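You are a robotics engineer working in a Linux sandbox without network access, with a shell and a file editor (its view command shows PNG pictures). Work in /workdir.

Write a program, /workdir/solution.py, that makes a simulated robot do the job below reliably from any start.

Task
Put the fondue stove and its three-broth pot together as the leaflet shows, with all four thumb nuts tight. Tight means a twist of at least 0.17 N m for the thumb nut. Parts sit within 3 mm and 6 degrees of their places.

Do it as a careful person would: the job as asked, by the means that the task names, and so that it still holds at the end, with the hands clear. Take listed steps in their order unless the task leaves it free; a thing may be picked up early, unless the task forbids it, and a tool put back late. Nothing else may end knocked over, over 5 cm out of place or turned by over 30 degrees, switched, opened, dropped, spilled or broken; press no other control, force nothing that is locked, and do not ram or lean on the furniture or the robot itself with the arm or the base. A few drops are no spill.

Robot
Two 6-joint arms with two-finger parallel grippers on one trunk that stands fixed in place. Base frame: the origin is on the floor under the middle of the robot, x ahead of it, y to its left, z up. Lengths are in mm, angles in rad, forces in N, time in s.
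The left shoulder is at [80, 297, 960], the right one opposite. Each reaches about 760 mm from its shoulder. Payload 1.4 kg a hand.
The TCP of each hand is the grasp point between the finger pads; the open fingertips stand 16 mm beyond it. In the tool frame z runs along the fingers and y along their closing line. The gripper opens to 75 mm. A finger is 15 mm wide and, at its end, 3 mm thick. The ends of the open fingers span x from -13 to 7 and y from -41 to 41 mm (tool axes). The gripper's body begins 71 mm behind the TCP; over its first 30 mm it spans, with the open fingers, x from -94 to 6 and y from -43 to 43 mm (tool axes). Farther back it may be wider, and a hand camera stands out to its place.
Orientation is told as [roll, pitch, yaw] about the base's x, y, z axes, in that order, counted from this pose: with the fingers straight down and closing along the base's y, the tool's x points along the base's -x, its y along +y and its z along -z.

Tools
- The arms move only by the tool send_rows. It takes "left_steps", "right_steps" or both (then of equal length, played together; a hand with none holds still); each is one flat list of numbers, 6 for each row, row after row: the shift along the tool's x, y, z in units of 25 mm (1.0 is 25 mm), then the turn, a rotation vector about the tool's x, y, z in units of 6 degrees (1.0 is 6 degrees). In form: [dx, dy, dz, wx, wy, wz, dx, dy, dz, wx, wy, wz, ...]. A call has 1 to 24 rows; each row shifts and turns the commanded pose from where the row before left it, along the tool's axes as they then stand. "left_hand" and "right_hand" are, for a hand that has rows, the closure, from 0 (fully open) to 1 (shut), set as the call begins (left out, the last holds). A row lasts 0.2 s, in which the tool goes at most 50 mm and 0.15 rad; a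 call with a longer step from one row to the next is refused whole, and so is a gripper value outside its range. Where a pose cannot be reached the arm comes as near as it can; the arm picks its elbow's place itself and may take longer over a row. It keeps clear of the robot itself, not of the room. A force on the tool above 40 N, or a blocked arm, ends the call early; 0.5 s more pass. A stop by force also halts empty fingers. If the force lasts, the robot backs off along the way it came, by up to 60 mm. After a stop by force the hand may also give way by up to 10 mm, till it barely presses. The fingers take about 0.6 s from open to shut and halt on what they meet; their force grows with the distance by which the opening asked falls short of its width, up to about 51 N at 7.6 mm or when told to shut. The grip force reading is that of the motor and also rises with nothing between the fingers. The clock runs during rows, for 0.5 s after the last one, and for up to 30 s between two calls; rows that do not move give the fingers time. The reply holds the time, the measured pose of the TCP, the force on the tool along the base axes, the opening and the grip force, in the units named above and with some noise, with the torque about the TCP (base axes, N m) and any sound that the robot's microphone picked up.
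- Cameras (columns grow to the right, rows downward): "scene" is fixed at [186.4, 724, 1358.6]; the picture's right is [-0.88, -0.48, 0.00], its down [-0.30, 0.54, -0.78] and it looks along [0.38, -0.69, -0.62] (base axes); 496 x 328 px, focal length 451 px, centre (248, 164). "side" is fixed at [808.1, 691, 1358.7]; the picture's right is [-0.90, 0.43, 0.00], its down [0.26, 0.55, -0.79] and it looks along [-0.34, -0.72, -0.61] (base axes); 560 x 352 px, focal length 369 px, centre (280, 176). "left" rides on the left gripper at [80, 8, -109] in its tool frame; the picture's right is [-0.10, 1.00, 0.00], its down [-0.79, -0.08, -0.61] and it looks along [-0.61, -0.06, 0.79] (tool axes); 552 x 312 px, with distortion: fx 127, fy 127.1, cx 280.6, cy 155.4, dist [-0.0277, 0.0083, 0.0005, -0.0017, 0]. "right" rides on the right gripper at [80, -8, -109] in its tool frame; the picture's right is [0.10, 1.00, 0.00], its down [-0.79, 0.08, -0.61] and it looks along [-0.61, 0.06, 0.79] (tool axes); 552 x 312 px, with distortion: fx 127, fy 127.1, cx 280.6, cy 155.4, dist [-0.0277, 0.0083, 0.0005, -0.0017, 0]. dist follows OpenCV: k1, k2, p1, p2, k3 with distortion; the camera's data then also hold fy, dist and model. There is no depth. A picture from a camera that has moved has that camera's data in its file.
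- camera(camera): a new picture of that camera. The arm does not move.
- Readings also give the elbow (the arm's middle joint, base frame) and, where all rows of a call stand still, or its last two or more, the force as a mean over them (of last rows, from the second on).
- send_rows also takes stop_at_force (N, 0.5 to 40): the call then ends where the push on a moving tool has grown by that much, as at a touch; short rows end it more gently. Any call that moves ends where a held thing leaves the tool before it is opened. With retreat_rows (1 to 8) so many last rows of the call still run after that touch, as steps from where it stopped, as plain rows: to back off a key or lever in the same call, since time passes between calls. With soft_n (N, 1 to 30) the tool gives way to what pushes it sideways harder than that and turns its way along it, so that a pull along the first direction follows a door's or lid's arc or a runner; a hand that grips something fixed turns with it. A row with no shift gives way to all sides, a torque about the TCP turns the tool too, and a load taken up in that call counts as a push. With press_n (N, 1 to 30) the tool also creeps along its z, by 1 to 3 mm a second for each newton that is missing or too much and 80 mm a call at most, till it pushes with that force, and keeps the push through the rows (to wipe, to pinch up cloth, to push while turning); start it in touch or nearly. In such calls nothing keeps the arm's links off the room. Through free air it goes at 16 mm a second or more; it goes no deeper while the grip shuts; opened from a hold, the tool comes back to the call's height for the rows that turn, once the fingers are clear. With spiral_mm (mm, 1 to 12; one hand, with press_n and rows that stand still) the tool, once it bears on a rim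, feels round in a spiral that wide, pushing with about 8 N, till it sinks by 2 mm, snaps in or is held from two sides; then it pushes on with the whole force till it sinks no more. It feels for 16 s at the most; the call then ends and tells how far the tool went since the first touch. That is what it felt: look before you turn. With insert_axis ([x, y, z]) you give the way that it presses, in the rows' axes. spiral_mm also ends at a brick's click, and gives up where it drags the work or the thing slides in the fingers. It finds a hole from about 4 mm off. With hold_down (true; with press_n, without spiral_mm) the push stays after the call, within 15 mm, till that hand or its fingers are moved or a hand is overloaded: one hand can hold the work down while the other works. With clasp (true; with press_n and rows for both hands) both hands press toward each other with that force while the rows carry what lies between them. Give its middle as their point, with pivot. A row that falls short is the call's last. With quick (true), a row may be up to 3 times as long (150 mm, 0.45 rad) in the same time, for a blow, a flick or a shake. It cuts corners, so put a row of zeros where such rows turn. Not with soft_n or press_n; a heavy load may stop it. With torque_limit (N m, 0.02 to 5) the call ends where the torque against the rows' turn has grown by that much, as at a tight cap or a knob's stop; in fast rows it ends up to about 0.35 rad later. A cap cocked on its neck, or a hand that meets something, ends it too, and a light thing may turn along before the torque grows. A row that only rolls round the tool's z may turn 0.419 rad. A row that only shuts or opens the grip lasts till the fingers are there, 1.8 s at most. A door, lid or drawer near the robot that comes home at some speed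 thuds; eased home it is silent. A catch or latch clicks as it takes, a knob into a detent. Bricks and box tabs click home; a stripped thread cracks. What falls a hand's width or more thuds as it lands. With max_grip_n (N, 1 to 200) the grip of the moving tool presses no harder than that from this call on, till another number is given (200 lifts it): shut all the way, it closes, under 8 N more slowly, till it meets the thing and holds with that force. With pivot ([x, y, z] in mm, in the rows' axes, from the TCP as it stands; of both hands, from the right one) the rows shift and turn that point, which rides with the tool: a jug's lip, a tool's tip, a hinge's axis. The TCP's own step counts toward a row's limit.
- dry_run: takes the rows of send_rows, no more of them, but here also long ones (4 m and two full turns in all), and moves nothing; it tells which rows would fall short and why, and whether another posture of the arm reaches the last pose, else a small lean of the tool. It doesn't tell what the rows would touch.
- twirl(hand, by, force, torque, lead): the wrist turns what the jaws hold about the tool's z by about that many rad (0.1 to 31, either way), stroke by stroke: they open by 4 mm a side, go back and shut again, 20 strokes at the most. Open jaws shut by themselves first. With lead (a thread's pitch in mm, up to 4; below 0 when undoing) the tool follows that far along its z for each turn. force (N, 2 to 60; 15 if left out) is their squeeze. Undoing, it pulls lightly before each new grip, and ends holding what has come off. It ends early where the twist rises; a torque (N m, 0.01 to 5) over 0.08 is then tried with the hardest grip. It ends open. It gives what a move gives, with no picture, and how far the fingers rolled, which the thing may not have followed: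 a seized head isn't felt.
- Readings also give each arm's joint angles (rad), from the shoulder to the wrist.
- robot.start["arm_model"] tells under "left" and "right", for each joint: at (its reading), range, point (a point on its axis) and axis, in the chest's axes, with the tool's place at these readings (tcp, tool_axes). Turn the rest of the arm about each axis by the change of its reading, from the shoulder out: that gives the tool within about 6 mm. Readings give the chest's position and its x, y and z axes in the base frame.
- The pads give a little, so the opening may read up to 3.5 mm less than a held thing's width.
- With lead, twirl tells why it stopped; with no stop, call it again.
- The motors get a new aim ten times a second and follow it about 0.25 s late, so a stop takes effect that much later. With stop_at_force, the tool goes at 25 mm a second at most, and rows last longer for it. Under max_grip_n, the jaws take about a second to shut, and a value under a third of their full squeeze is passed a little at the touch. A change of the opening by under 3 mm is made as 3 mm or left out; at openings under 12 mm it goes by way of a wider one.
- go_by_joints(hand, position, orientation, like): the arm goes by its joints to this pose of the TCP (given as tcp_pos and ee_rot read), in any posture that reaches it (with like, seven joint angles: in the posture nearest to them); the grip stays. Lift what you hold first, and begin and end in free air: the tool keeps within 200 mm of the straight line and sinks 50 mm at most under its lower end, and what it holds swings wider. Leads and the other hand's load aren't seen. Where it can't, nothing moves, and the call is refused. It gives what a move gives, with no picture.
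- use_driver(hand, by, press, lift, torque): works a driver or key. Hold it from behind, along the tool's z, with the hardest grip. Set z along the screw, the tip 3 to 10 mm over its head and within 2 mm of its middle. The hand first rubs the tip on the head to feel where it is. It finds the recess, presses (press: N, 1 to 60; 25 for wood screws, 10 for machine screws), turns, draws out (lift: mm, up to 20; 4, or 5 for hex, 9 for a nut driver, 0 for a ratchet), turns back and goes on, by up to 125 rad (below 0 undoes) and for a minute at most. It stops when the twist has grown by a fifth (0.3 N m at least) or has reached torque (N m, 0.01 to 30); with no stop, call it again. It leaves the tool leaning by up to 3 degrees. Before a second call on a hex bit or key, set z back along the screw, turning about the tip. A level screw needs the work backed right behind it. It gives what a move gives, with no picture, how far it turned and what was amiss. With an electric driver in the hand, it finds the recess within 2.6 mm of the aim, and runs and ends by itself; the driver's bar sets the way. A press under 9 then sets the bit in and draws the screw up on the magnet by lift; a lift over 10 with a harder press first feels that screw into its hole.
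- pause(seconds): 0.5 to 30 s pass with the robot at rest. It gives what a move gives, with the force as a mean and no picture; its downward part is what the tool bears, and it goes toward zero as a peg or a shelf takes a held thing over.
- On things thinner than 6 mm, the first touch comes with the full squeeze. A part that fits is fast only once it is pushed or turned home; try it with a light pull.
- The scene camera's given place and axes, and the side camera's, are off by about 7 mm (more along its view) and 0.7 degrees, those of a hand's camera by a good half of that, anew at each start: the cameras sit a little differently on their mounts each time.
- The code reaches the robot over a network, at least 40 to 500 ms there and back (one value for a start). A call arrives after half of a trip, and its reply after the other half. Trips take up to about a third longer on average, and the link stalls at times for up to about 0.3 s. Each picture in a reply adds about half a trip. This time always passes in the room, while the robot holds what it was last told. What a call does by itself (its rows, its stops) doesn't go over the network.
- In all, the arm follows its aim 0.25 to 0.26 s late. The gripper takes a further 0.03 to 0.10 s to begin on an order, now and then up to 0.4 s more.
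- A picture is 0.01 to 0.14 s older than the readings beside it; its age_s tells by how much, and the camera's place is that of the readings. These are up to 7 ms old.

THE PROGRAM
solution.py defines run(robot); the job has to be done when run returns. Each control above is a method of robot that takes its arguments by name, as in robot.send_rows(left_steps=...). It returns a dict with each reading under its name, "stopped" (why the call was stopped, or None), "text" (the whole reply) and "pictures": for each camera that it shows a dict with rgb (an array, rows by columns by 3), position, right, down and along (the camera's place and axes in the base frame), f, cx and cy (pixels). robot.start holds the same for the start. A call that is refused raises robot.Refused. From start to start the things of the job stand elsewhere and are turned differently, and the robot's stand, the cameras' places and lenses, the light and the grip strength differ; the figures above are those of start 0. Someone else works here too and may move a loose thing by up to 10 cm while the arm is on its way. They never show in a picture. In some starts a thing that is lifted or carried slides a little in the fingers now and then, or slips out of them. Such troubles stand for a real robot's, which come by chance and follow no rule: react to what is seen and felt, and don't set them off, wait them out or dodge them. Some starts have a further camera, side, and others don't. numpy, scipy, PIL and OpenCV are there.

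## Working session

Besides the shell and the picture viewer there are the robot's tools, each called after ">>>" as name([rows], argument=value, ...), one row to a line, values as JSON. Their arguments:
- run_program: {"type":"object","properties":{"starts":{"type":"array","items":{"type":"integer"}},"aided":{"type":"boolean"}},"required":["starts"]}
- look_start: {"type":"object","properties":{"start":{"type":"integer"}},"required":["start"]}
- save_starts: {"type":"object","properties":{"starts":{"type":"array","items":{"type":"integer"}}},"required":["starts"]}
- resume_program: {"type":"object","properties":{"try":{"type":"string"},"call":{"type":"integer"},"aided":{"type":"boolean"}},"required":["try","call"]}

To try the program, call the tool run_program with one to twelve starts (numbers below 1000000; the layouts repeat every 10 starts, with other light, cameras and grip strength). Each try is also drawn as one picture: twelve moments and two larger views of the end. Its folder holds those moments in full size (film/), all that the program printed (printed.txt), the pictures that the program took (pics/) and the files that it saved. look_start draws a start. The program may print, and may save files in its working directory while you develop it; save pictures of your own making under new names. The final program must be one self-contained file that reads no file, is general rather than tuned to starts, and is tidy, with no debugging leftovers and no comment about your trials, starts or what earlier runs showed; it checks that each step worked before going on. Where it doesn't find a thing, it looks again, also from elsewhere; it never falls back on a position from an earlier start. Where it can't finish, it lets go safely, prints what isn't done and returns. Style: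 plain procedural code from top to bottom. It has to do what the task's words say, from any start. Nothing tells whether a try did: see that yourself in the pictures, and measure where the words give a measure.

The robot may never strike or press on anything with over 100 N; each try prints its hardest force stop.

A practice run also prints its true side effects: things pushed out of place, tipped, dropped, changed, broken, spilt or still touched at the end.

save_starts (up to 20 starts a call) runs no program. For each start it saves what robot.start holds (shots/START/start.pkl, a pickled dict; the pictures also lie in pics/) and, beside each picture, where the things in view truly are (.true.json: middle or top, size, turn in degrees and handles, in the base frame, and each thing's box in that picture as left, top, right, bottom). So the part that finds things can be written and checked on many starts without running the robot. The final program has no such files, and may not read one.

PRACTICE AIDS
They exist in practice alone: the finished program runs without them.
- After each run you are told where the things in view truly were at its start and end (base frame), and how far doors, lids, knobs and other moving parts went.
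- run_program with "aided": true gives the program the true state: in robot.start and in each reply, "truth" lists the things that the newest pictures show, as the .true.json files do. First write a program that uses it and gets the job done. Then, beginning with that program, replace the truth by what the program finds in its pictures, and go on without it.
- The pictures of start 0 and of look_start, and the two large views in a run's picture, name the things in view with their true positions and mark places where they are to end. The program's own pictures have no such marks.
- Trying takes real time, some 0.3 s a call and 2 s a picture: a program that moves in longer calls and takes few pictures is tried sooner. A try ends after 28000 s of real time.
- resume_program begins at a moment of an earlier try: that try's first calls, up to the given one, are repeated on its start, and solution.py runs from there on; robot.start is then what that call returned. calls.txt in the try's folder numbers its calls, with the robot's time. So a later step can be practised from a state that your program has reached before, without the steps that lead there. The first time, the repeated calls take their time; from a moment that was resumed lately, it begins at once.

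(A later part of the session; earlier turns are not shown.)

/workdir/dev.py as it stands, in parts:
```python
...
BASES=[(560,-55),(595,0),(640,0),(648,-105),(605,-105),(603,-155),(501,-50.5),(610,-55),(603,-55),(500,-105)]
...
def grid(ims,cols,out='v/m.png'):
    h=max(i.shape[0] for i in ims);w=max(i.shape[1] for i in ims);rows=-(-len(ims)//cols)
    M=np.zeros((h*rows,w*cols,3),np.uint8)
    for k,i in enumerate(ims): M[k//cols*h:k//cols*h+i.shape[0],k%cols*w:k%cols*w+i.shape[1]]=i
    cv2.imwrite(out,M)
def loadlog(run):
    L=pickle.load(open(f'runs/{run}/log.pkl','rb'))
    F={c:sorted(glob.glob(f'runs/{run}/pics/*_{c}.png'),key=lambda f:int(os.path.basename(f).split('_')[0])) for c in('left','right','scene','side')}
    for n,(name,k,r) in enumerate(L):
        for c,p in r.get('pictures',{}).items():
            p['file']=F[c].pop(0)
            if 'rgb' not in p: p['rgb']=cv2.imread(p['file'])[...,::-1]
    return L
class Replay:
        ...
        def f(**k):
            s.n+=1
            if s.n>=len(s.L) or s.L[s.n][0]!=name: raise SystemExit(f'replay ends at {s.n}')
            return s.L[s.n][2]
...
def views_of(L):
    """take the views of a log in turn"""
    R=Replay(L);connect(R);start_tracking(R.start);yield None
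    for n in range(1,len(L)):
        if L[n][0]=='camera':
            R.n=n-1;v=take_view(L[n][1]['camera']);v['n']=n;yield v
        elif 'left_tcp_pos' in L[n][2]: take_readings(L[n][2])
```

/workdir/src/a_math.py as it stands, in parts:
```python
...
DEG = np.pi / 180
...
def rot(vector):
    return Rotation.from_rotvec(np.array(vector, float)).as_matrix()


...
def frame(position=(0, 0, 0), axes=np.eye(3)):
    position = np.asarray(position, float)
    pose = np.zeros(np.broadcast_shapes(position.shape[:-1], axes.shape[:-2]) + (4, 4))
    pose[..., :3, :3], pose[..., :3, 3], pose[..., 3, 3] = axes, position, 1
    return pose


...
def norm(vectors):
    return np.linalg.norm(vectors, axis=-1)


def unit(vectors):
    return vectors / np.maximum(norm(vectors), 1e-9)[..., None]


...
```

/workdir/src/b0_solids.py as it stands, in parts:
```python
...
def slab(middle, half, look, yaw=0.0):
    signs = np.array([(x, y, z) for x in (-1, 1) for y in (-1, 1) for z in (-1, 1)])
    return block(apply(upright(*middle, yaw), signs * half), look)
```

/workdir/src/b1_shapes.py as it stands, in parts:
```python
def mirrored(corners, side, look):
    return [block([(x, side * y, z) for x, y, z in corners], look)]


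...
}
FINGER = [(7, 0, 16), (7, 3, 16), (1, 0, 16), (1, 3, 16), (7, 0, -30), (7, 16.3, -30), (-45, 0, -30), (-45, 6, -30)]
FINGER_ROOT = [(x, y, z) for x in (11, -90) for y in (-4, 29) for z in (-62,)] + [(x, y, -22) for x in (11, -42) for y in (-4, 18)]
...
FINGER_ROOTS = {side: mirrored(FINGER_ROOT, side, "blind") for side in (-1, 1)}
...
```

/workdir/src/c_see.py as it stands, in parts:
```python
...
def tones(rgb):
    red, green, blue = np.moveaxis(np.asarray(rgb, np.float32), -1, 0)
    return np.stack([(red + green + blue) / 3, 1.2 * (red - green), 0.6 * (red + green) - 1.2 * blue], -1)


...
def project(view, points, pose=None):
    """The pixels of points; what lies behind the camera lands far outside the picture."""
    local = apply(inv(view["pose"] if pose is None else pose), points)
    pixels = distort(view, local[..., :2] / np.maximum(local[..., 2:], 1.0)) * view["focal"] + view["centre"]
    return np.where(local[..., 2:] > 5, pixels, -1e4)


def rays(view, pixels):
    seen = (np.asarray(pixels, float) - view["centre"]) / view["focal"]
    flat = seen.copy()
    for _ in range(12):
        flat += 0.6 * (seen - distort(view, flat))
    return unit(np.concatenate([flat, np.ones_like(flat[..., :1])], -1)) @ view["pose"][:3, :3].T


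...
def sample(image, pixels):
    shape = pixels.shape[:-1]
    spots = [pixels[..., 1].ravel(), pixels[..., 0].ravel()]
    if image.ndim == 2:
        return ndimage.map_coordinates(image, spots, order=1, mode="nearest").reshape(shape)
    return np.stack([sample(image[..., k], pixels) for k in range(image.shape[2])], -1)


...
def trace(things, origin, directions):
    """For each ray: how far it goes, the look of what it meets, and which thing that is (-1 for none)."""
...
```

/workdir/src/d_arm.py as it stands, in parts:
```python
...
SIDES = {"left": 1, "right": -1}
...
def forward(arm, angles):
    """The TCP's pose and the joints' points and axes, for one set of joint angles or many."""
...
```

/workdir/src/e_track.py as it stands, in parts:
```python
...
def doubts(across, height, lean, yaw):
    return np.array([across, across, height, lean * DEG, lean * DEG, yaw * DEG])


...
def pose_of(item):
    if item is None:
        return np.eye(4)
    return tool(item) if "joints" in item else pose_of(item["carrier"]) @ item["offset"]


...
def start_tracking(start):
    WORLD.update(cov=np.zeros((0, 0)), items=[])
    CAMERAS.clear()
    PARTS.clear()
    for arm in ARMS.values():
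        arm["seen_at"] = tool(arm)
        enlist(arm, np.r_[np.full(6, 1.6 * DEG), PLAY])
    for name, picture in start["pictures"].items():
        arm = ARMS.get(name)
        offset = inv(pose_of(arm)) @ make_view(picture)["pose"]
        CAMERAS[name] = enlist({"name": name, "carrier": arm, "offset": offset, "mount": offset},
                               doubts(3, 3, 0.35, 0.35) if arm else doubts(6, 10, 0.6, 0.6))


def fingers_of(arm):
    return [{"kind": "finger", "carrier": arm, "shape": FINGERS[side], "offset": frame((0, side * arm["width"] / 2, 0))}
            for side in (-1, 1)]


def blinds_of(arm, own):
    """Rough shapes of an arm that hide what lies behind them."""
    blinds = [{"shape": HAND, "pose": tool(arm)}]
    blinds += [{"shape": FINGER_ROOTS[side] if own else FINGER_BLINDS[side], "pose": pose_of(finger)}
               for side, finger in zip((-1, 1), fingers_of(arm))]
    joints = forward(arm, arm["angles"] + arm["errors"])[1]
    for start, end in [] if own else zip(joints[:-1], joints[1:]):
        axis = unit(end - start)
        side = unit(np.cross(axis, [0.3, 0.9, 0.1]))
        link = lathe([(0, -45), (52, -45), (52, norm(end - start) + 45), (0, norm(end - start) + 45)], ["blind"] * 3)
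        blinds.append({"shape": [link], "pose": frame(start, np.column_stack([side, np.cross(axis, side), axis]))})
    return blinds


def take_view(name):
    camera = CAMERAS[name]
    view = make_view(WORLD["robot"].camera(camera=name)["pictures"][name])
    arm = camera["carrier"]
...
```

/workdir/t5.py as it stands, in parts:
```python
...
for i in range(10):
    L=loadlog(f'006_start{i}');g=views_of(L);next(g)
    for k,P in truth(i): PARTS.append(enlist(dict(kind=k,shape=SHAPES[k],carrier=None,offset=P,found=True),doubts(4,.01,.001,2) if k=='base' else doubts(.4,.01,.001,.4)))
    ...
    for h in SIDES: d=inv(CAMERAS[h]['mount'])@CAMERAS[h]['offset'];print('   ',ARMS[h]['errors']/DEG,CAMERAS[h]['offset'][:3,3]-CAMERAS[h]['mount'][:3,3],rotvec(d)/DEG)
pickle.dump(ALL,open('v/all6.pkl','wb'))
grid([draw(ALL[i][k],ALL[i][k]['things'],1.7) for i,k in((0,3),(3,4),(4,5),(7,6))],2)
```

View /workdir/v/m.png

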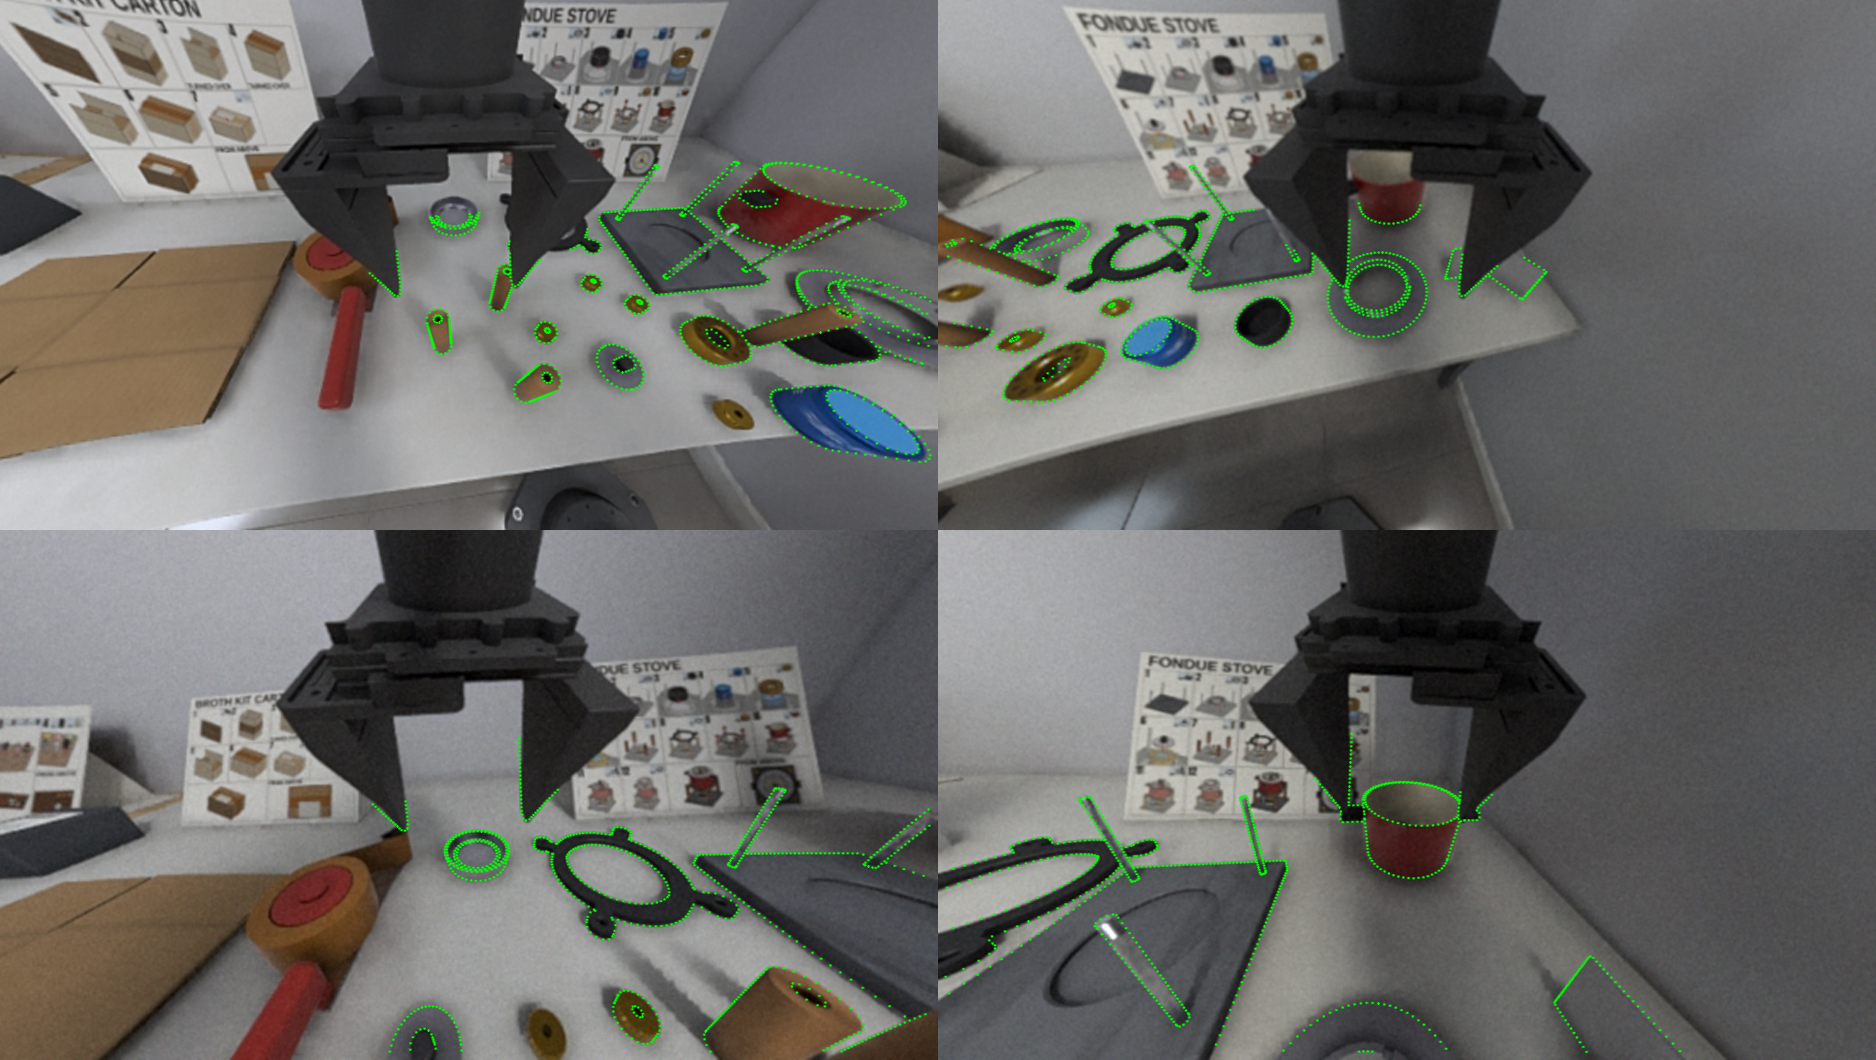

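```bash
cd /workdir; cat > t6.py <<'E'
exec(open('dev.py').read())
from scipy.optimize import least_squares
ALL=pickle.load(open('v/all6.pkl','rb'))
data=[];ims=[]
for i in range(10):
    L=loadlog(f'006_start{i}');g=views_of(L);next(g)
    for h in SIDES:
        V=[v for v in ALL[i] if v['camera']['name']==h]
        st=np.stack([cv2.GaussianBlur(v['rgb'].mean(2),(0,0),.5) for v in V]);im=np.sort(st,0)[-2]
        v=dict(V[0]);v['pose']=CAMERAS[h]['mount'];v['im']=im;v['h']=h;data.append(v)
        if i in(0,4): ims.append(cv2.resize(np.clip(im*1.5,0,255).astype(np.uint8)[90:250,160:400][::-1,::-1],None,fx=3.6,fy=3.6,interpolation=cv2.INTER_CUBIC)[...,None].repeat(3,2))
pickle.dump(data,open('v/fing.pkl','wb'));grid(ims,2)
# silhouette points per row, taken back to the planes x=7 (outer) and y=+-37.5 (inner) with the nominal mount
out={};
for v in data:
    im=v['im']
    for side in(-1,1):
        tip=project(v,np.array([4,side*39,16.]))
        for row in range(int(tip[1])-8,int(tip[1])+75):
            c=int(tip[0]+side*max(0,(row-tip[1]))*.35);seg=im[row,c-6:c+7];c+=seg.argmin()-6
            if im[row,c]>70: continue
            for d in(-1,1):
                line=im[row,c::d][:70];bg=None
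                k=np.argmax(line>im[row,c]+45)
                if k<2 or k>65: continue
                lo,hi=line[max(k-4,0)],line[k+3];mid=(lo+hi)/2;j=np.argmax(line>mid);x=c+d*(j-1+(mid-line[j-1])/(line[j]-line[j-1]))
                r=rays(v,np.array([x,row]));o=v['pose'][:3,3]
                if d==side: p=o+r*(7-o[0])/r[0];out.setdefault(('outer',round(p[2]/5)*5),[]).append(side*p[1]-37.5)
                else: p=o+r*(side*37.5-o[1])/r[1];out.setdefault(('inner',round(p[2]/8)*8),[]).append(p[0])
for k in sorted(out): print(k,len(out[k]),np.round(np.median(out[k]),1),np.round(np.mean(out[k]),1),end=' | ')
E
python t6.py
```

```text
('inner', -845944) 1 1499291.6 1499291.6 | ('inner', -27784) 1 49910.3 49910.3 | ('inner', -16352) 1 28414.2 28414.2 | ('inner', -14832) 1 27005.9 27005.9 | ('inner', -14320) 1 23749.4 23749.4 | ('inner', -9808) 1 16736.8 16736.8 | ('inner', -9696) 1 17900.2 17900.2 | ('inner', -3520) 1 6003.5 6003.5 | ('inner', -3288) 1 4986.9 4986.9 | ('inner', -2224) 1 3767.1 3767.1 | ('inner', -1552) 1 2528.6 2528.6 | ('inner', -1456) 2 2481.2 2481.2 | ('inner', -1400) 1 2442.3 2442.3 | ('inner', -1392) 1 1994.2 1994.2 | ('inner', -1360) 1 2039.4 2039.4 | ('inner', -1312) 1 2315.8 2315.8 | ('inner', -1200) 1 2139.8 2139.8 | ('inner', -1048) 1 1786.4 1786.4 | ('inner', -1024) 1 1702.5 1702.5 | ('inner', -1000) 2 1542.8 1542.8 | ('inner', -944) 1 1540.2 1540.2 | ('inner', -888) 1 1447.6 1447.6 | ('inner', -880) 3 1364.3 1367.2 | ('inner', -864) 2 1387.9 1387.9 | ('inner', -856) 1 1312.5 1312.5 | ('inner', -848) 2 1392.1 1392.1 | ('inner', -832) 2 1405.2 1405.2 | ('inner', -792) 1 1371.1 1371.1 | ('inner', -784) 1 1098.9 1098.9 | ('inner', -744) 2 1145.0 1145.0 | ('inner', -696) 2 1144.4 1144.4 | ('inner', -656) 1 1011.8 1011.8 | ('inner', -624) 1 1018.1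 1018.1 | ('inner', -616) 1 964.7 964.7 | ('inner', -608) 1 1007.0 1007.0 | ('inner', -584) 1 817.6 817.6 | ('inner', -560) 1 867.3 867.3 | ('inner', -544) 2 820.9 820.9 | ('inner', -536) 2 795.6 795.6 | ('inner', -520) 3 766.9 762.9 | ('inner', -512) 3 824.4 822.8 | ('inner', -504) 2 798.1 798.1 | ('inner', -496) 4 769.1 762.7 | ('inner', -488) 2 794.8 794.8 | ('inner', -480) 2 738.5 738.5 | ('inner', -472) 1 675.1 675.1 | ('inner', -464) 6 705.4 703.2 | ('inner', -456) 2 691.0 691.0 | ('inner', -440) 2 676.8 676.8 | ('inner', -432) 1 585.9 585.9 | ('inner', -416) 1 607.0 607.0 | ('inner', -408) 1 604.5 604.5 | ('inner', -392) 2 594.1 594.1 | ('inner', -384) 6 568.8 565.4 | ('inner', -376) 3 563.5 456.0 | ('inner', -368) 1 565.2 565.2 | ('inner', -360) 4 482.4 480.2 | ('inner', -352) 4 461.3 407.6 | ('inner', -344) 1 482.3 482.3 | ('inner', -336) 5 485.8 486.0 | ('inner', -328) 2 334.3 334.3 | ('inner', -320) 3 448.9 446.0 | ('inner', -304) 2 425.5 425.5 | ('inner', -296) 3 388.8 396.8 | ('inner', -288) 9 403.4 386.4 | ('inner', -280) 6 382.5 378.2 | ('inner', -272) 8 368.4 357.5 | ('inner', -264) 3 318.9 328.1 | ('inner', -256) 6 327.9 327.2 | ('inner', -248) 8 312.9 314.9 | ('inner', -240) 4 300.6 301.4 | ('inner', -232) 1 303.4 303.4 | ('inner', -56) 1 -33.3 -33.3 | ('inner', -48) 76 -34.1 -34.8 | ('inner', -40) 260 -32.3 -33.8 | ('inner', -32) 320 -30.6 -33.3 | ('inner', -24) 346 -26.8 -30.2 | ('inner', -16) 338 -21.7 -25.6 | ('inner', -8) 364 -16.7 -20.4 | ('inner', 0) 377 -8.2 -13.1 | ('inner', 8) 307 -9.2 -11.3 | ('inner', 16) 175 -12.9 -16.2 | ('inner', 24) 123 -14.4 -17.6 | ('inner', 32) 44 -22.6 -21.3 | ('inner', 40) 35 -15.9 -18.9 | ('inner', 56) 3 -27.5 -78.1 | ('inner', 64) 2 -62.6 -62.6 | ('inner', 72) 3 -187.6 -154.0 | ('inner', 88) 1 -94.1 -94.1 | ('inner',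 96) 2 -101.8 -101.8 | ('inner', 104) 2 -165.4 -165.4 | ('inner', 128) 1 -311.4 -311.4 | ('inner', 136) 1 -277.0 -277.0 | ('inner', 144) 1 -335.0 -335.0 | ('inner', 168) 1 -408.9 -408.9 | ('inner', 256) 1 -452.7 -452.7 | ('inner', 280) 1 -628.6 -628.6 | ('inner', 520) 1 -981.0 -981.0 | ('inner', 544) 1 -977.0 -977.0 | ('inner', 792) 1 -1264.9 -1264.9 | ('inner', 1024) 1 -1776.1 -1776.1 | ('inner', 1304) 1 -733.0 -733.0 | ('inner', 1328) 1 -2382.9 -2382.9 | ('inner', 1792) 1 -3096.6 -3096.6 | ('inner', 1960) 1 -3072.2 -3072.2 | ('inner', 2344) 1 -4081.4 -4081.4 | ('inner', 2680) 1 -4566.4 -4566.4 | ('inner', 7480) 1 -13141.3 -13141.3 | ('inner', 25328) 1 -42931.5 -42931.5 | ('outer', -75) 23 24.5 23.7 | ('outer', -70) 260 21.4 19.2 | ('outer', -65) 291 21.9 19.7 | ('outer', -60) 253 24.0 22.8 | ('outer', -55) 240 23.5 23.3 | ('outer', -50) 220 22.7 22.5 | ('outer', -45) 203 20.9 20.8 | ('outer', -40) 186 19.0 18.8 | ('outer', -35) 174 17.0 16.7 | ('outer', -30) 159 14.8 14.6 | ('outer', -25) 152 13.0 12.6 | ('outer', -20) 142 10.5 10.3 | ('outer', -15) 131 9.1 8.9 | ('outer', -10) 122 7.0 6.9 | ('outer', -5) 117 6.0 6.0 | ('outer', 0) 108 4.9 5.2 | ('outer', 5) 93 4.9 5.6 | ('outer', 10) 64 5.2 5.7 | ('outer', 15) 33 6.0 5.8 | ('outer', 20) 12 8.7 6.3 | ('outer', 25) 1 10.3 10.3 | 
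```

View /workdir/v/m.png

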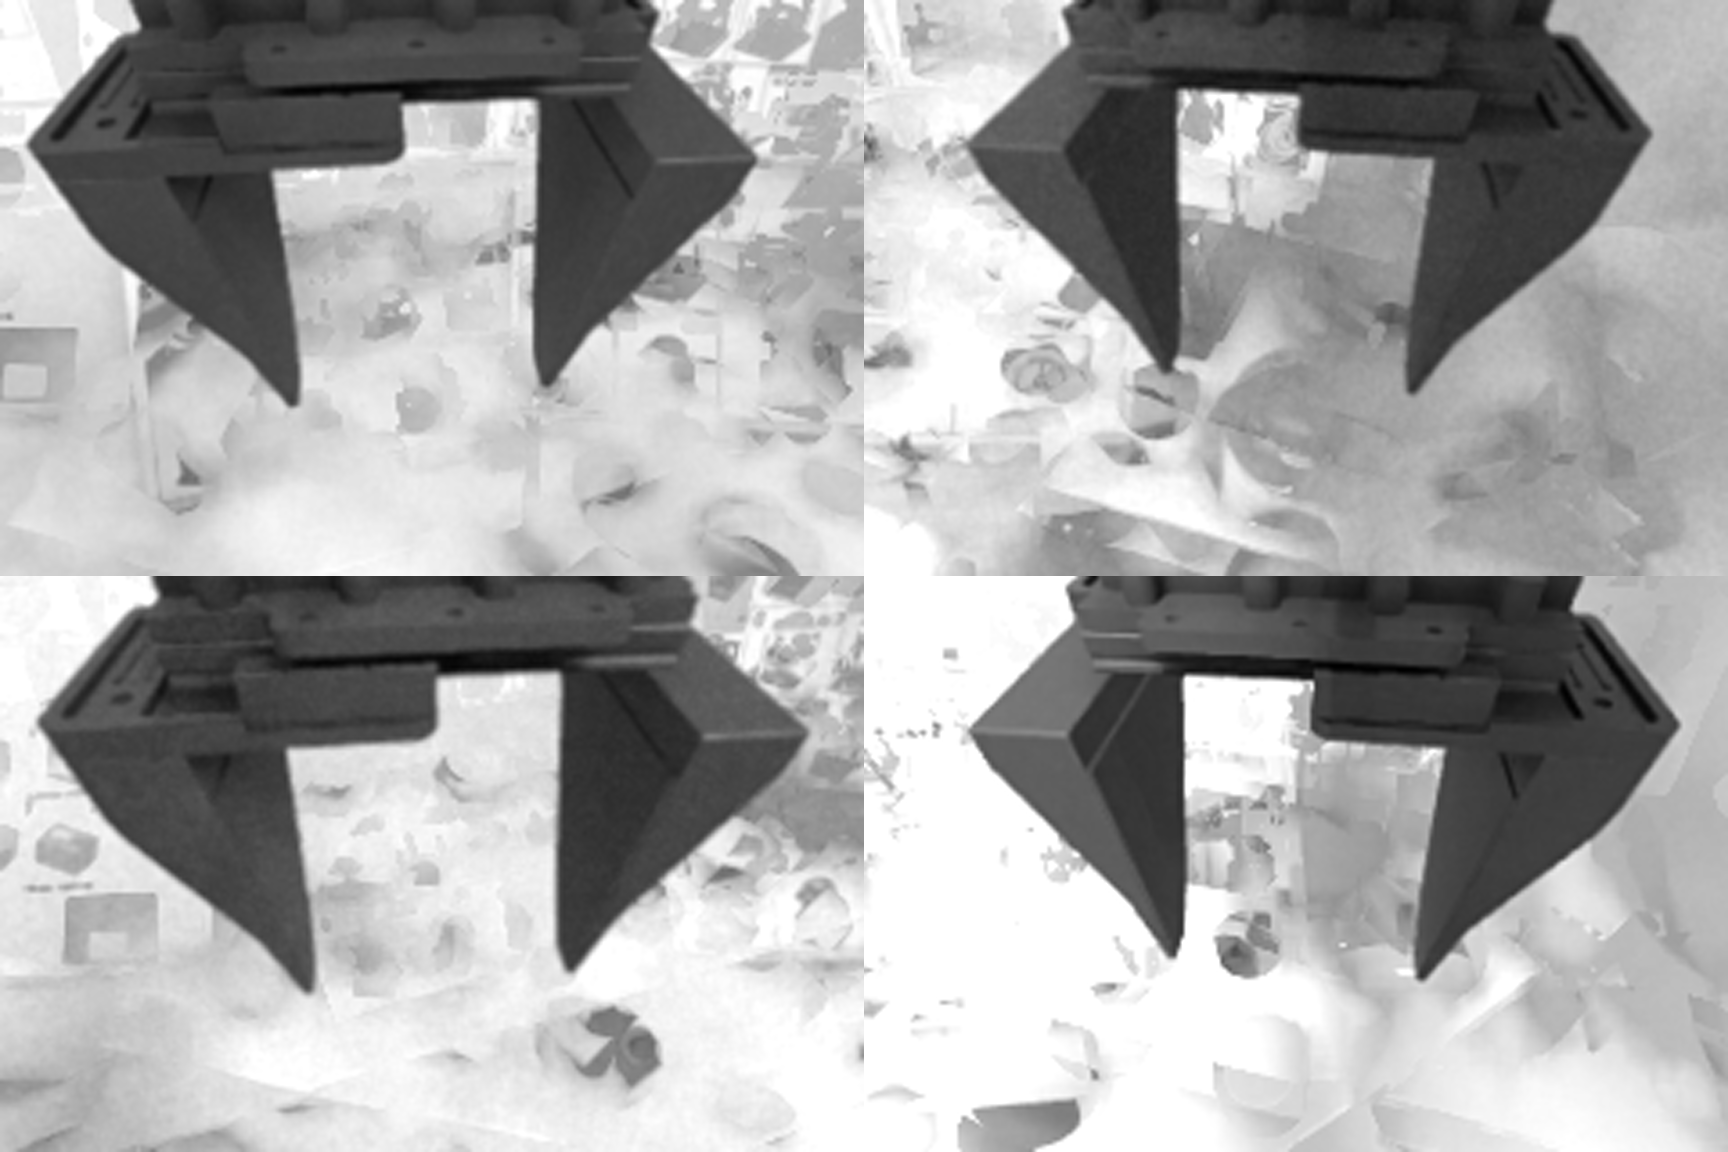

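```bash
cd /workdir; cat > t7.py <<'E'
exec(open('dev.py').read())
from scipy.optimize import least_squares
from skimage_stub import *
E
cat > t7.py <<'E'
exec(open('dev.py').read())
from scipy.optimize import least_squares
data=pickle.load(open('v/fing.pkl','rb'))
for v in data:
    im=v['im'];m=(im<np.percentile(im[20:100,250:310],50)*1.0+32).astype(np.uint8)
    m=cv2.morphologyEx(m,cv2.MORPH_OPEN,np.ones((2,2)))
    n,lab=cv2.connectedComponents(m);m=(lab==lab[260,280]).astype(np.uint8) if lab[260,280] else m
    c=max(cv2.findContours(m,cv2.RETR_EXTERNAL,cv2.CHAIN_APPROX_NONE)[0],key=len)[:,0].astype(float)
    gy,gx=np.gradient(cv2.GaussianBlur(im,(0,0),1));G=np.stack([gx,gy],-1);nr=unit(sample(G,c))
    s=np.arange(-3,3.01,.1);prof=sample(np.hypot(*np.gradient(cv2.GaussianBlur(im,(0,0),.5))),c[:,None]+s[:,None]*nr[:,None])
    w=np.clip(prof-.6*prof.max(1,keepdims=True),0,None);c=c+((w*s).sum(1)/w.sum(1))[:,None]*nr
    v['c']=c[(prof.max(1)>12)&(c[:,1]<225)&(c[:,1]>120)]
def lines(p):
    t0,z1,t1,z2,t2,z3,t3,f0,za,fa,fb=p
    return np.array([(7,t3,z3),(7,t2,z2),(7,t1,z1),(7,t0,16),(7,0,16),(f0,0,16),(fa,0,za),(fb,0,-25)])
def dist(v,p,m):
    pose=v['pose']@frame(m[:3],rot(m[3:]*DEG));best=None
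    D=[];ok=[]
    for side in(-1,1):
        P=project(v,(lines(p)+[0,37.5,0])*[1,side,1],pose);a,b=P[:-1],P[1:]
        u=np.einsum('nkd,kd->nk',v['c'][:,None]-a,b-a)/np.sum((b-a)**2,1);uc=np.clip(u,0,1)
        d=norm(v['c'][:,None]-a-uc[...,None]*(b-a));sg=np.sign((v['c'][:,None,0]-a[:,0])*(b-a)[:,1]-(v['c'][:,None,1]-a[:,1])*(b-a)[:,0])*side
        d=d*sg;D.append(d);o=np.ones_like(d,bool);o[:,0]=u[:,0]>0.03;o[:,-1]=u[:,-1]<1;ok.append(o)
    D=np.hstack(D);ok=np.hstack(ok);k=abs(D).argmin(1);r=np.arange(len(k))
    return D[r,k],ok[r,k]
p=np.array([3,-3,5,-48,22,-62,24,1,5,-13,-42.]);M=np.zeros((len(data),6))
for it,lim in enumerate((10,6,3,2,1.5,1.5)):
    use=[]
    for v,m in zip(data,M): d,o=dist(v,p,m);use.append(o&(abs(d)<lim))
    def res(x):
        p,M=x[:11],x[11:].reshape(-1,6)
        return np.concatenate([dist(v,p,m)[0][u]*.7 for v,m,u in zip(data,M,use)]+[(M/[3,3,3,.3,.3,.3]).ravel()*.5,(p-[3,-3,5,-48,22,-62,24,1,5,-13,-42.])/np.array([.5,5,5,5,5,1,5,3,5,5,20])*.5])
    n=[u.sum() for u in use];S=np.zeros((sum(n)+M.size+11,11+M.size),bool);S[:,:11]=1;o=0
    for j,k in enumerate(n): S[o:o+k,11+6*j:17+6*j]=1;o+=k
    S[o:o+M.size,11:]=np.eye(M.size)
    r=least_squares(res,np.r_[p,M.ravel()],jac_sparsity=S,loss='soft_l1',f_scale=.7,max_nfev=15,x_scale='jac');p,M=r.x[:11],r.x[11:].reshape(-1,6)
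print(p,np.abs(r.fun[:sum(n)]).mean()/.7,np.mean(n));T=np.array([v['pose'][:3,:3]@m[:3] for v,m in zip(data,M)]);print(T.mean(0),T.std(0));print(T.T.round(1));print(M[:,3:].std(0))
E
python t7.py
```

```text
[  2.73 -10.53   7.45 -54.29  25.53 -62.35  23.36  -2.48   5.24 -14.26 -35.08] 0.23497711228770723 51.15
[-0.44  0.6   0.27] [2.13 2.88 2.65]
[[ 0.   1.4  0.   1.3  0.  -3.2 -4.3 -2.9  0.   0.6  0.   4.6  0.  -3.7  0.  -0.6  0.   1.8  0.  -3.8]
 [ 0.  -0.2  0.   3.8  0.  -4.6 -0.5  0.9  0.   0.6  0.   4.1  0.  -4.7  0.   5.3  0.   8.3  0.  -1.1]
 [ 0.   2.5  0.   1.4  0.  -2.2 -4.   3.   0.   1.3  0.  -5.1  0.  -0.7  0.   5.7  0.  -2.6  0.   6. ]]
[0.18 0.11 0.14]/workdir/t7.py:21: RuntimeWarning: invalid value encountered in divide
  u=np.einsum('nkd,kd->nk',v['c'][:,None]-a,b-a)/np.sum((b-a)**2,1);uc=np.clip(u,0,1)
```

```bash
cd /workdir; sed -i "s/m=(im<np.percentile(im\[20:100,250:310\],50)\*1.0+32)/m=(im<np.median(im[250:300,260:300])*1.3+18)/; s/m=(lab==lab\[260,280\]).astype(np.uint8) if lab\[260,280\] else m/m=(lab==lab[290,280]).astype(np.uint8)/" t7.py; cat >> t7.py <<'E'
ims=[]
for v,m in list(zip(data,M))[:4]:
    im=cv2.resize(np.clip(v['im']*1.5,0,255).astype(np.uint8),None,fx=3,fy=3,interpolation=cv2.INTER_CUBIC)[...,None].repeat(3,2).copy()
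    for side in(-1,1):
        P=project(v,(lines(p)+[0,37.5,0])*[1,side,1],v['pose']@frame(m[:3],rot(m[3:]*DEG)));cv2.polylines(im,[np.round(((P+.5)*3-.5)*16).astype(np.int32)],False,(0,255,0),1,cv2.LINE_AA,4)
    ims.append(im[330:690,500:1180][::-1,::-1])
grid(ims,2)
E
python t7.py
```

```text
[  2.   -10.83   6.88 -50.5   23.11 -64.86  22.82  -4.43   3.72 -16.44 -35.01] 0.19488968971949844 245.15
[-1.05 -0.11  2.19] [4.38 2.97 4.82]
[[ -3.4   2.1  -7.    1.    4.8  -4.   -2.9  -4.3  -7.6  -0.6   6.3   3.3  -3.7  -5.2  -3.7   0.8  -4.2   8.7   2.2  -3.7]
 [  0.1  -3.1   2.6   0.9  -3.1  -6.1   2.6  -0.7   4.6  -0.6  -0.4   2.1   2.2  -5.8   4.1   1.2   1.9  -0.8   0.4  -4.2]
 [  3.7   2.    9.2   1.2  -1.3  -1.6  11.3   3.7   7.4   1.1  -0.5  -4.6   2.8  -1.7   1.5   3.9   8.1 -10.    1.6   6.1]]
[0.26 0.88 0.25]
```

```bash
cd /workdir; cat >> t7.py <<'E'
print(M[0::2].mean(0),M[0::2].std(0));print(M[1::2].mean(0),M[1::2].std(0))
E
python t7.py | tail -2
```

```text
[ 1.65 -1.28  4.55  0.15 -1.03  0.14] [2.55 2.28 5.49 0.32 0.25 0.22]
[-1.72  0.01  0.01  0.22  0.65 -0.16] [3.02 2.41 5.43 0.17 0.26 0.18]
```

View /workdir/v/m.png

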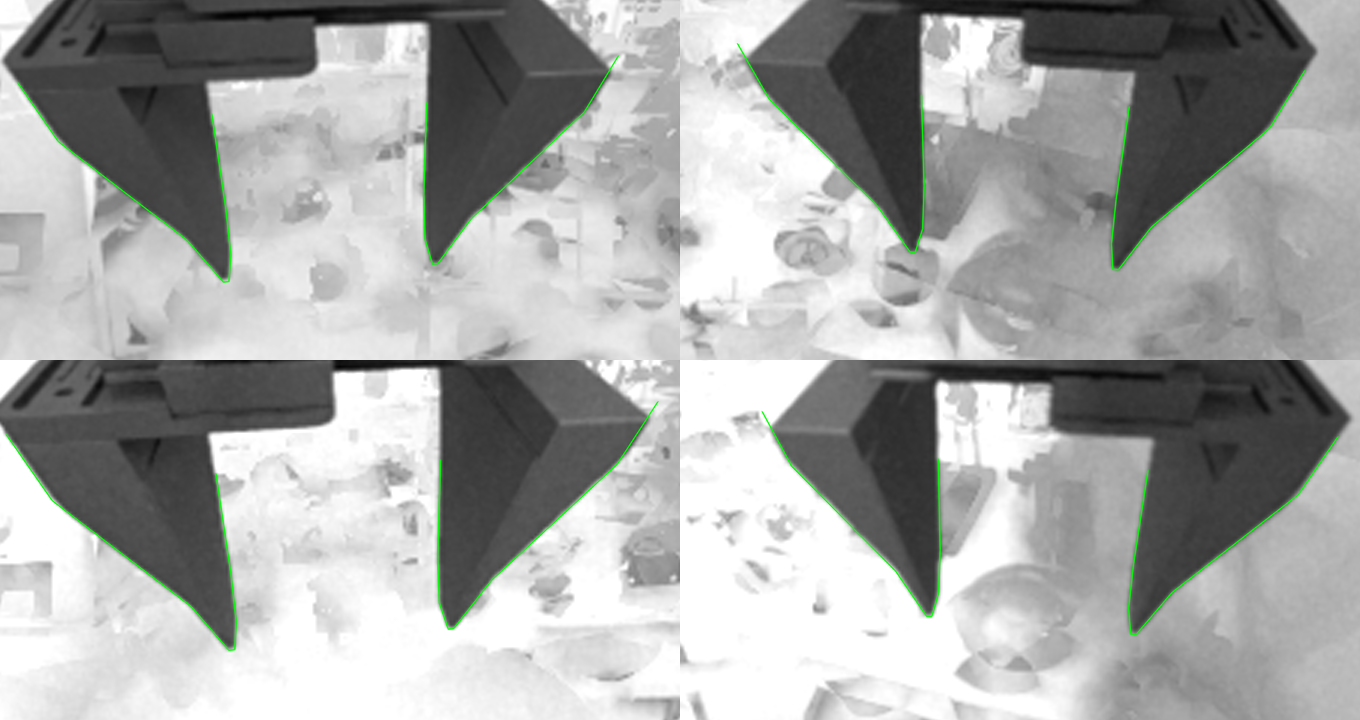

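```bash
cd /workdir; sed -i 's/o\[:,0\]=u\[:,0\]>0.03;/o[:,0]=False;o[:,1]=u[:,1]>0.08;/' t7.py; python t7.py | sed -n '1,2p;7,8p'
```

```text
[  2.27 -10.73   7.19 -48.07  22.75 -62.    24.    -4.1    3.62 -16.12 -34.45] 0.11552569370907423 201.65
[-0.16 -0.46  2.28] [4.36 2.72 4.8 ]
[-0.75 -1.85  4.22  0.03 -0.14 -0.06] [2.59 2.41 5.47 0.22 0.1  0.21]
[ 0.   -0.63 -0.37  0.05  0.03 -0.05] [3.26 2.33 5.39 0.1  0.11 0.18]
```

```bash
cd /workdir; python - <<'E'
s=open('src/b1_shapes.py').read()
a=s.index('FINGER = [')
s=s[:a]+'''FINGER_TIP = [(7, 0, 16), (7, 2.3, 16), (-4, 0, 16), (-4, 2, 16), (-16, 0, 3.6), (-16, 2, 3.6)]
FINGER_WAIST = [(7, 0, -10.7), (7, 7.2, -10.7), (-25.3, 0, -10.7), (-25.3, 3, -10.7)]
FINGER_ROOT = [(7, 0, -48), (7, 22.7, -48), (-49, 0, -48), (-49, 10, -48)]
FINGER_MOUNT = [(x, y, z) for x in (9, -90) for y in (-2, 28) for z in (-46, -75)]
FINGER_HULL = FINGER_MOUNT + [(x, y, 22) for x in (12, -12) for y in (-5, 9)]
FINGERS = {side: mirrored(FINGER_TIP + FINGER_WAIST, side, "finger") + mirrored(FINGER_WAIST + FINGER_ROOT, side, "finger")
           + mirrored(FINGER_MOUNT, side, "blind") for side in (-1, 1)}
FINGER_BLINDS = {side: mirrored(FINGER_HULL, side, "blind") for side in (-1, 1)}
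HAND = [slab((-43, 0, -80), (53, 50, 23), "blind"), slab((-43, 0, -150), (34, 34, 50), "blind")]
'''
open('src/b1_shapes.py','w').write(s)
s=open('src/e_track.py').read()
s=s.replace('''    blinds += [{"shape": FINGER_ROOTS[side] if own else FINGER_BLINDS[side], "pose": pose_of(finger)}
               for side, finger in zip((-1, 1), fingers_of(arm))]
    joints = forward(arm, arm["angles"] + arm["errors"])[1]
    for start, end in [] if own else zip(joints[:-1], joints[1:]):
''','''    if own:
        return blinds
    blinds += [{"shape": FINGER_BLINDS[side], "pose": pose_of(finger)} for side, finger in zip((-1, 1), fingers_of(arm))]
    joints = forward(arm, arm["angles"] + arm["errors"])[1]
    for start, end in zip(joints[:-1], joints[1:]):
''').replace("doubts(3, 3, 0.35, 0.35) if arm else doubts(6, 10, 0.6, 0.6)","doubts(2.7, 5.5, 0.25, 0.25) if arm else doubts(5, 10, 0.5, 0.5)")
open('src/e_track.py','w').write(s)
E
python t5.py | cut -c1-130 | head -12
cat > t8.py <<'E'
exec(open('dev.py').read())
ALL=pickle.load(open('v/all6.pkl','rb'));S={}
rng=np.random.default_rng(0)
for i,V in ALL.items():
    for v in V:
        px=rng.random((12000,2))*(v['size']-1);off=np.array([(0,0),(1.5,0),(-1.5,0),(0,1.5),(0,-1.5)])
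        d,look,own=trace(v['things']+v['blinds'],v['pose'][:3,3],rays(v,(px[:,None]+off).reshape(-1,2)));look=look.reshape(-1,5);own=own.reshape(-1,5)[:,0]
        P=v['pose'][:3,3]+d.reshape(-1,5)[:,:1]*rays(v,px);b=BASES[i]
        ok=(look==look[:,:1]).all(1)&((own>=0)|((abs(P[:,0]-b[0]+30)<190)&(abs(P[:,1]-b[1])<400)));look=look[:,0]
        c=sample(cv2.GaussianBlur(v['rgb'],(0,0),.7),px);lum=c.mean(1)
        soft=v['rgb'].mean(2);ref=np.percentile(soft,75);tab=ok&(look==LOOK['table'])
        if tab.sum()>50: S.setdefault('ref',[]).append([np.median(lum[tab])/ref,ref])
        t=tones(c);f=np.c_[np.log((lum+8)/(ref+8)),t[:,1:]/(lum[:,None]+12)]
        for n,k in LOOK.items():
            m=ok&(look==k)
            if n in('mirror','steel','dim','black','brass'):
                for j in set(own[m]): S.setdefault(n+':'+v['things'][j]['kind'],[]).append(f[m&(own==j)][:60])
            elif m.any() and n not in('blind','unknown'): S.setdefault(n,[]).append(f[m][:100])
for n,x in sorted(S.items()):
    x=np.vstack(x);print(n.ljust(15),len(x),*np.percentile(x,[3,20,50,80,97],axis=0).T.round(2))
E
python t8.py 2>/dev/null
```

```text
0 4.7 [551.14 -50.17] 0.06 [0.81, 0.81, 0.49, 0.82, 0.8, 0.89, 0.81, 0.82, 0.79, 0.91, 0.74, 0.73, 0.82]
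    [-0.19  0.54 -0.88  1.12 -0.23 -0.21] [-2.15 -2.81  3.63] [ 0.17 -0.14 -0.39]
    [ 0.1   0.7  -1.31  1.43  1.27  0.91] [ 2.98 -1.77  2.1 ] [ 0.07 -0.2  -0.16]
1 4.6 [601.3   -0.49] 0.04 [0.79, 0.77, 0.91, 0.84, 0.83, 0.87, 0.79, 0.81, 0.8, 0.85, 0.73, 0.78, 0.81]
    [ 0.27  1.59 -2.15  2.58  1.67  0.74] [-6.57 -0.5   9.12] [-0.3   0.05  0.18]
    [-0.2  -0.46  0.03 -0.5  -0.51 -0.48] [2.2  3.18 1.13] [-0.03  0.25  0.16]
2 4.6 [651.62  -0.46] 0.0 [0.8, 0.81, 0.82, 0.81, 0.86, 0.85, 0.67, 0.83, 0.86, 0.79, 0.79, 0.74, 0.82]
    [-0.18  1.92 -2.64  3.46 -0.25 -3.61] [ 4.91 -5.92 -1.58] [ 0.32 -0.17 -0.05]
    [-0.32 -0.34 -0.18 -0.15  0.19  4.24] [-2.78 -4.52 -1.28] [-0.29 -0.08  0.19]
3 4.7 [ 651.56 -100.73] 0.0 [0.79, 0.71, 0.85, 0.8, 0.8, 0.86, 0.76, 0.85, 0.82, 0.9, 0.77, 0.79, 0.73]
    [ 0.31  0.62 -1.13  1.49  1.71  0.68] [-2.01 -0.08 11.39] [0.17 0.12 0.31]
    [-0.23 -0.3  -0.38 -0.02  0.06  2.3 ] [-3.19  1.84  3.88] [-0.05  0.02 -0.25]
black:cup       3841 [-2.38 -1.91 -1.47 -1.23 -0.95] [-0.06 -0.02  0.    0.02  0.06] [-0.1  -0.05 -0.02  0.01  0.05]
black:divider   520 [-1.64 -1.52 -1.36 -1.21 -1.03] [-0.04 -0.02 -0.    0.02  0.05] [-0.1  -0.06 -0.03 -0.01  0.03]
black:pot       523 [-1.83 -1.59 -1.39 -1.23 -0.98] [-0.02  0.    0.03  0.12  0.29] [-0.08 -0.04 -0.01  0.04  0.14]
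black:ring      4168 [-1.54 -1.3  -1.18 -1.01 -0.82] [-0.04 -0.02 -0.    0.01  0.04] [-0.08 -0.06 -0.03 -0.    0.04]
black:snuffer   172 [-1.81 -1.3  -1.14 -0.94 -0.69] [-0.05 -0.02 -0.    0.02  0.04] [-0.1  -0.08 -0.05 -0.03  0.01]
blue            2460 [-1.04 -0.86 -0.66 -0.45 -0.19] [-0.61 -0.49 -0.37 -0.26 -0.17] [-1.18 -1.02 -0.81 -0.59 -0.4 ]
brass:cover     2456 [-1.18 -0.99 -0.72 -0.49 -0.18] [0.18 0.26 0.3  0.35 0.39] [0.47 0.68 0.8  0.93 1.03]
brass:nut       1071 [-1.08 -0.91 -0.74 -0.52 -0.24] [0.19 0.26 0.31 0.35 0.39] [0.5  0.69 0.86 0.96 1.03]
cream           3426 [-0.85 -0.54 -0.35 -0.17 -0.02] [0.03 0.04 0.05 0.07 0.12] [0.12 0.14 0.17 0.2  0.23]
dim:dish        1486 [-1.08 -0.77 -0.4  -0.24 -0.07] [-0.03 -0.01 -0.    0.01  0.02] [-0.15 -0.1  -0.09 -0.07 -0.04]
dim:guard       1 [-0.78 -0.78 -0.78 -0.78 -0.78] [-0.03 -0.03 -0.03 -0.03 -0.03] [-0.04 -0.04 -0.04 -0.04 -0.04]
finger          11828 [-1.42 -1.28 -1.16 -1.   -0.76] [-0.03 -0.    0.01  0.03  0.07] [-0.04 -0.01  0.01  0.04  0.07]
hole            54 [-2.34 -1.92 -1.56 -1.25 -0.92] [0.33 0.42 0.5  0.55 0.68] [0.51 0.58 0.66 0.73 0.83]
mirror:dish     425 [-0.59 -0.46 -0.33 -0.17 -0.07] [-0.01  0.    0.01  0.01  0.02] [-0.04 -0.03 -0.01  0.    0.02]
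mirror:divider  4291 [-0.84 -0.6  -0.42 -0.23 -0.07] [-0.01 -0.    0.01  0.01  0.03] [-0.07 -0.04 -0.02  0.01  0.03]
mirror:guard    659 [-0.86 -0.65 -0.48 -0.3  -0.17] [-0.03 -0.01  0.    0.01  0.05] [-0.13 -0.07 -0.04 -0.01  0.02]
paste           2094 [-0.21 -0.18 -0.1   0.04  0.13] [-0.63 -0.61 -0.59 -0.57 -0.53] [-0.83 -0.82 -0.8  -0.76 -0.7 ]
recess          3999 [-0.94 -0.66 -0.55 -0.43 -0.28] [-0.06 -0.04 -0.03 -0.03 -0.01] [-0.12 -0.1  -0.08 -0.06 -0.04]
red             5440 [-1.33 -1.12 -0.95 -0.8  -0.54] [0.5  0.73 0.89 1.07 1.29] [0.29 0.4  0.49 0.58 0.7 ]
ref             126 [0.83 0.95 1.01 1.14 1.27] [102.18 119.64 134.69 146.76 164.85]
rod             1912 [-0.92 -0.56 -0.36 -0.17  0.16] [-0.04 -0.01  0.    0.02  0.06] [-0.1  -0.06 -0.03  0.    0.04]
slate           9860 [-1.12 -0.76 -0.58 -0.44 -0.29] [-0.06 -0.04 -0.03 -0.02 -0.01] [-0.12 -0.1  -0.08 -0.05 -0.03]
steel:dish      32 [-0.67 -0.44 -0.26 -0.14 -0.06] [-0.03 -0.01  0.    0.01  0.02] [-0.13 -0.09 -0.05 -0.03 -0.02]
steel:guard     4500 [-0.77 -0.61 -0.48 -0.34 -0.14] [-0.03 -0.01 -0.    0.01  0.07] [-0.13 -0.1  -0.07 -0.05 -0.02]
steel:snuffer   1020 [-0.78 -0.59 -0.45 -0.22  0.19] [-0.04 -0.01 -0.    0.01  0.02] [-0.13 -0.09 -0.07 -0.05 -0.01]
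table           12608 [-0.66 -0.22  0.01  0.17  0.36] [-0.01 -0.    0.    0.01  0.03] [-0.02  0.    0.02  0.05  0.07]
wood            4992 [-1.05 -0.84 -0.65 -0.45 -0.25] [0.2  0.3  0.35 0.39 0.43] [0.27 0.41 0.49 0.54 0.59]
```

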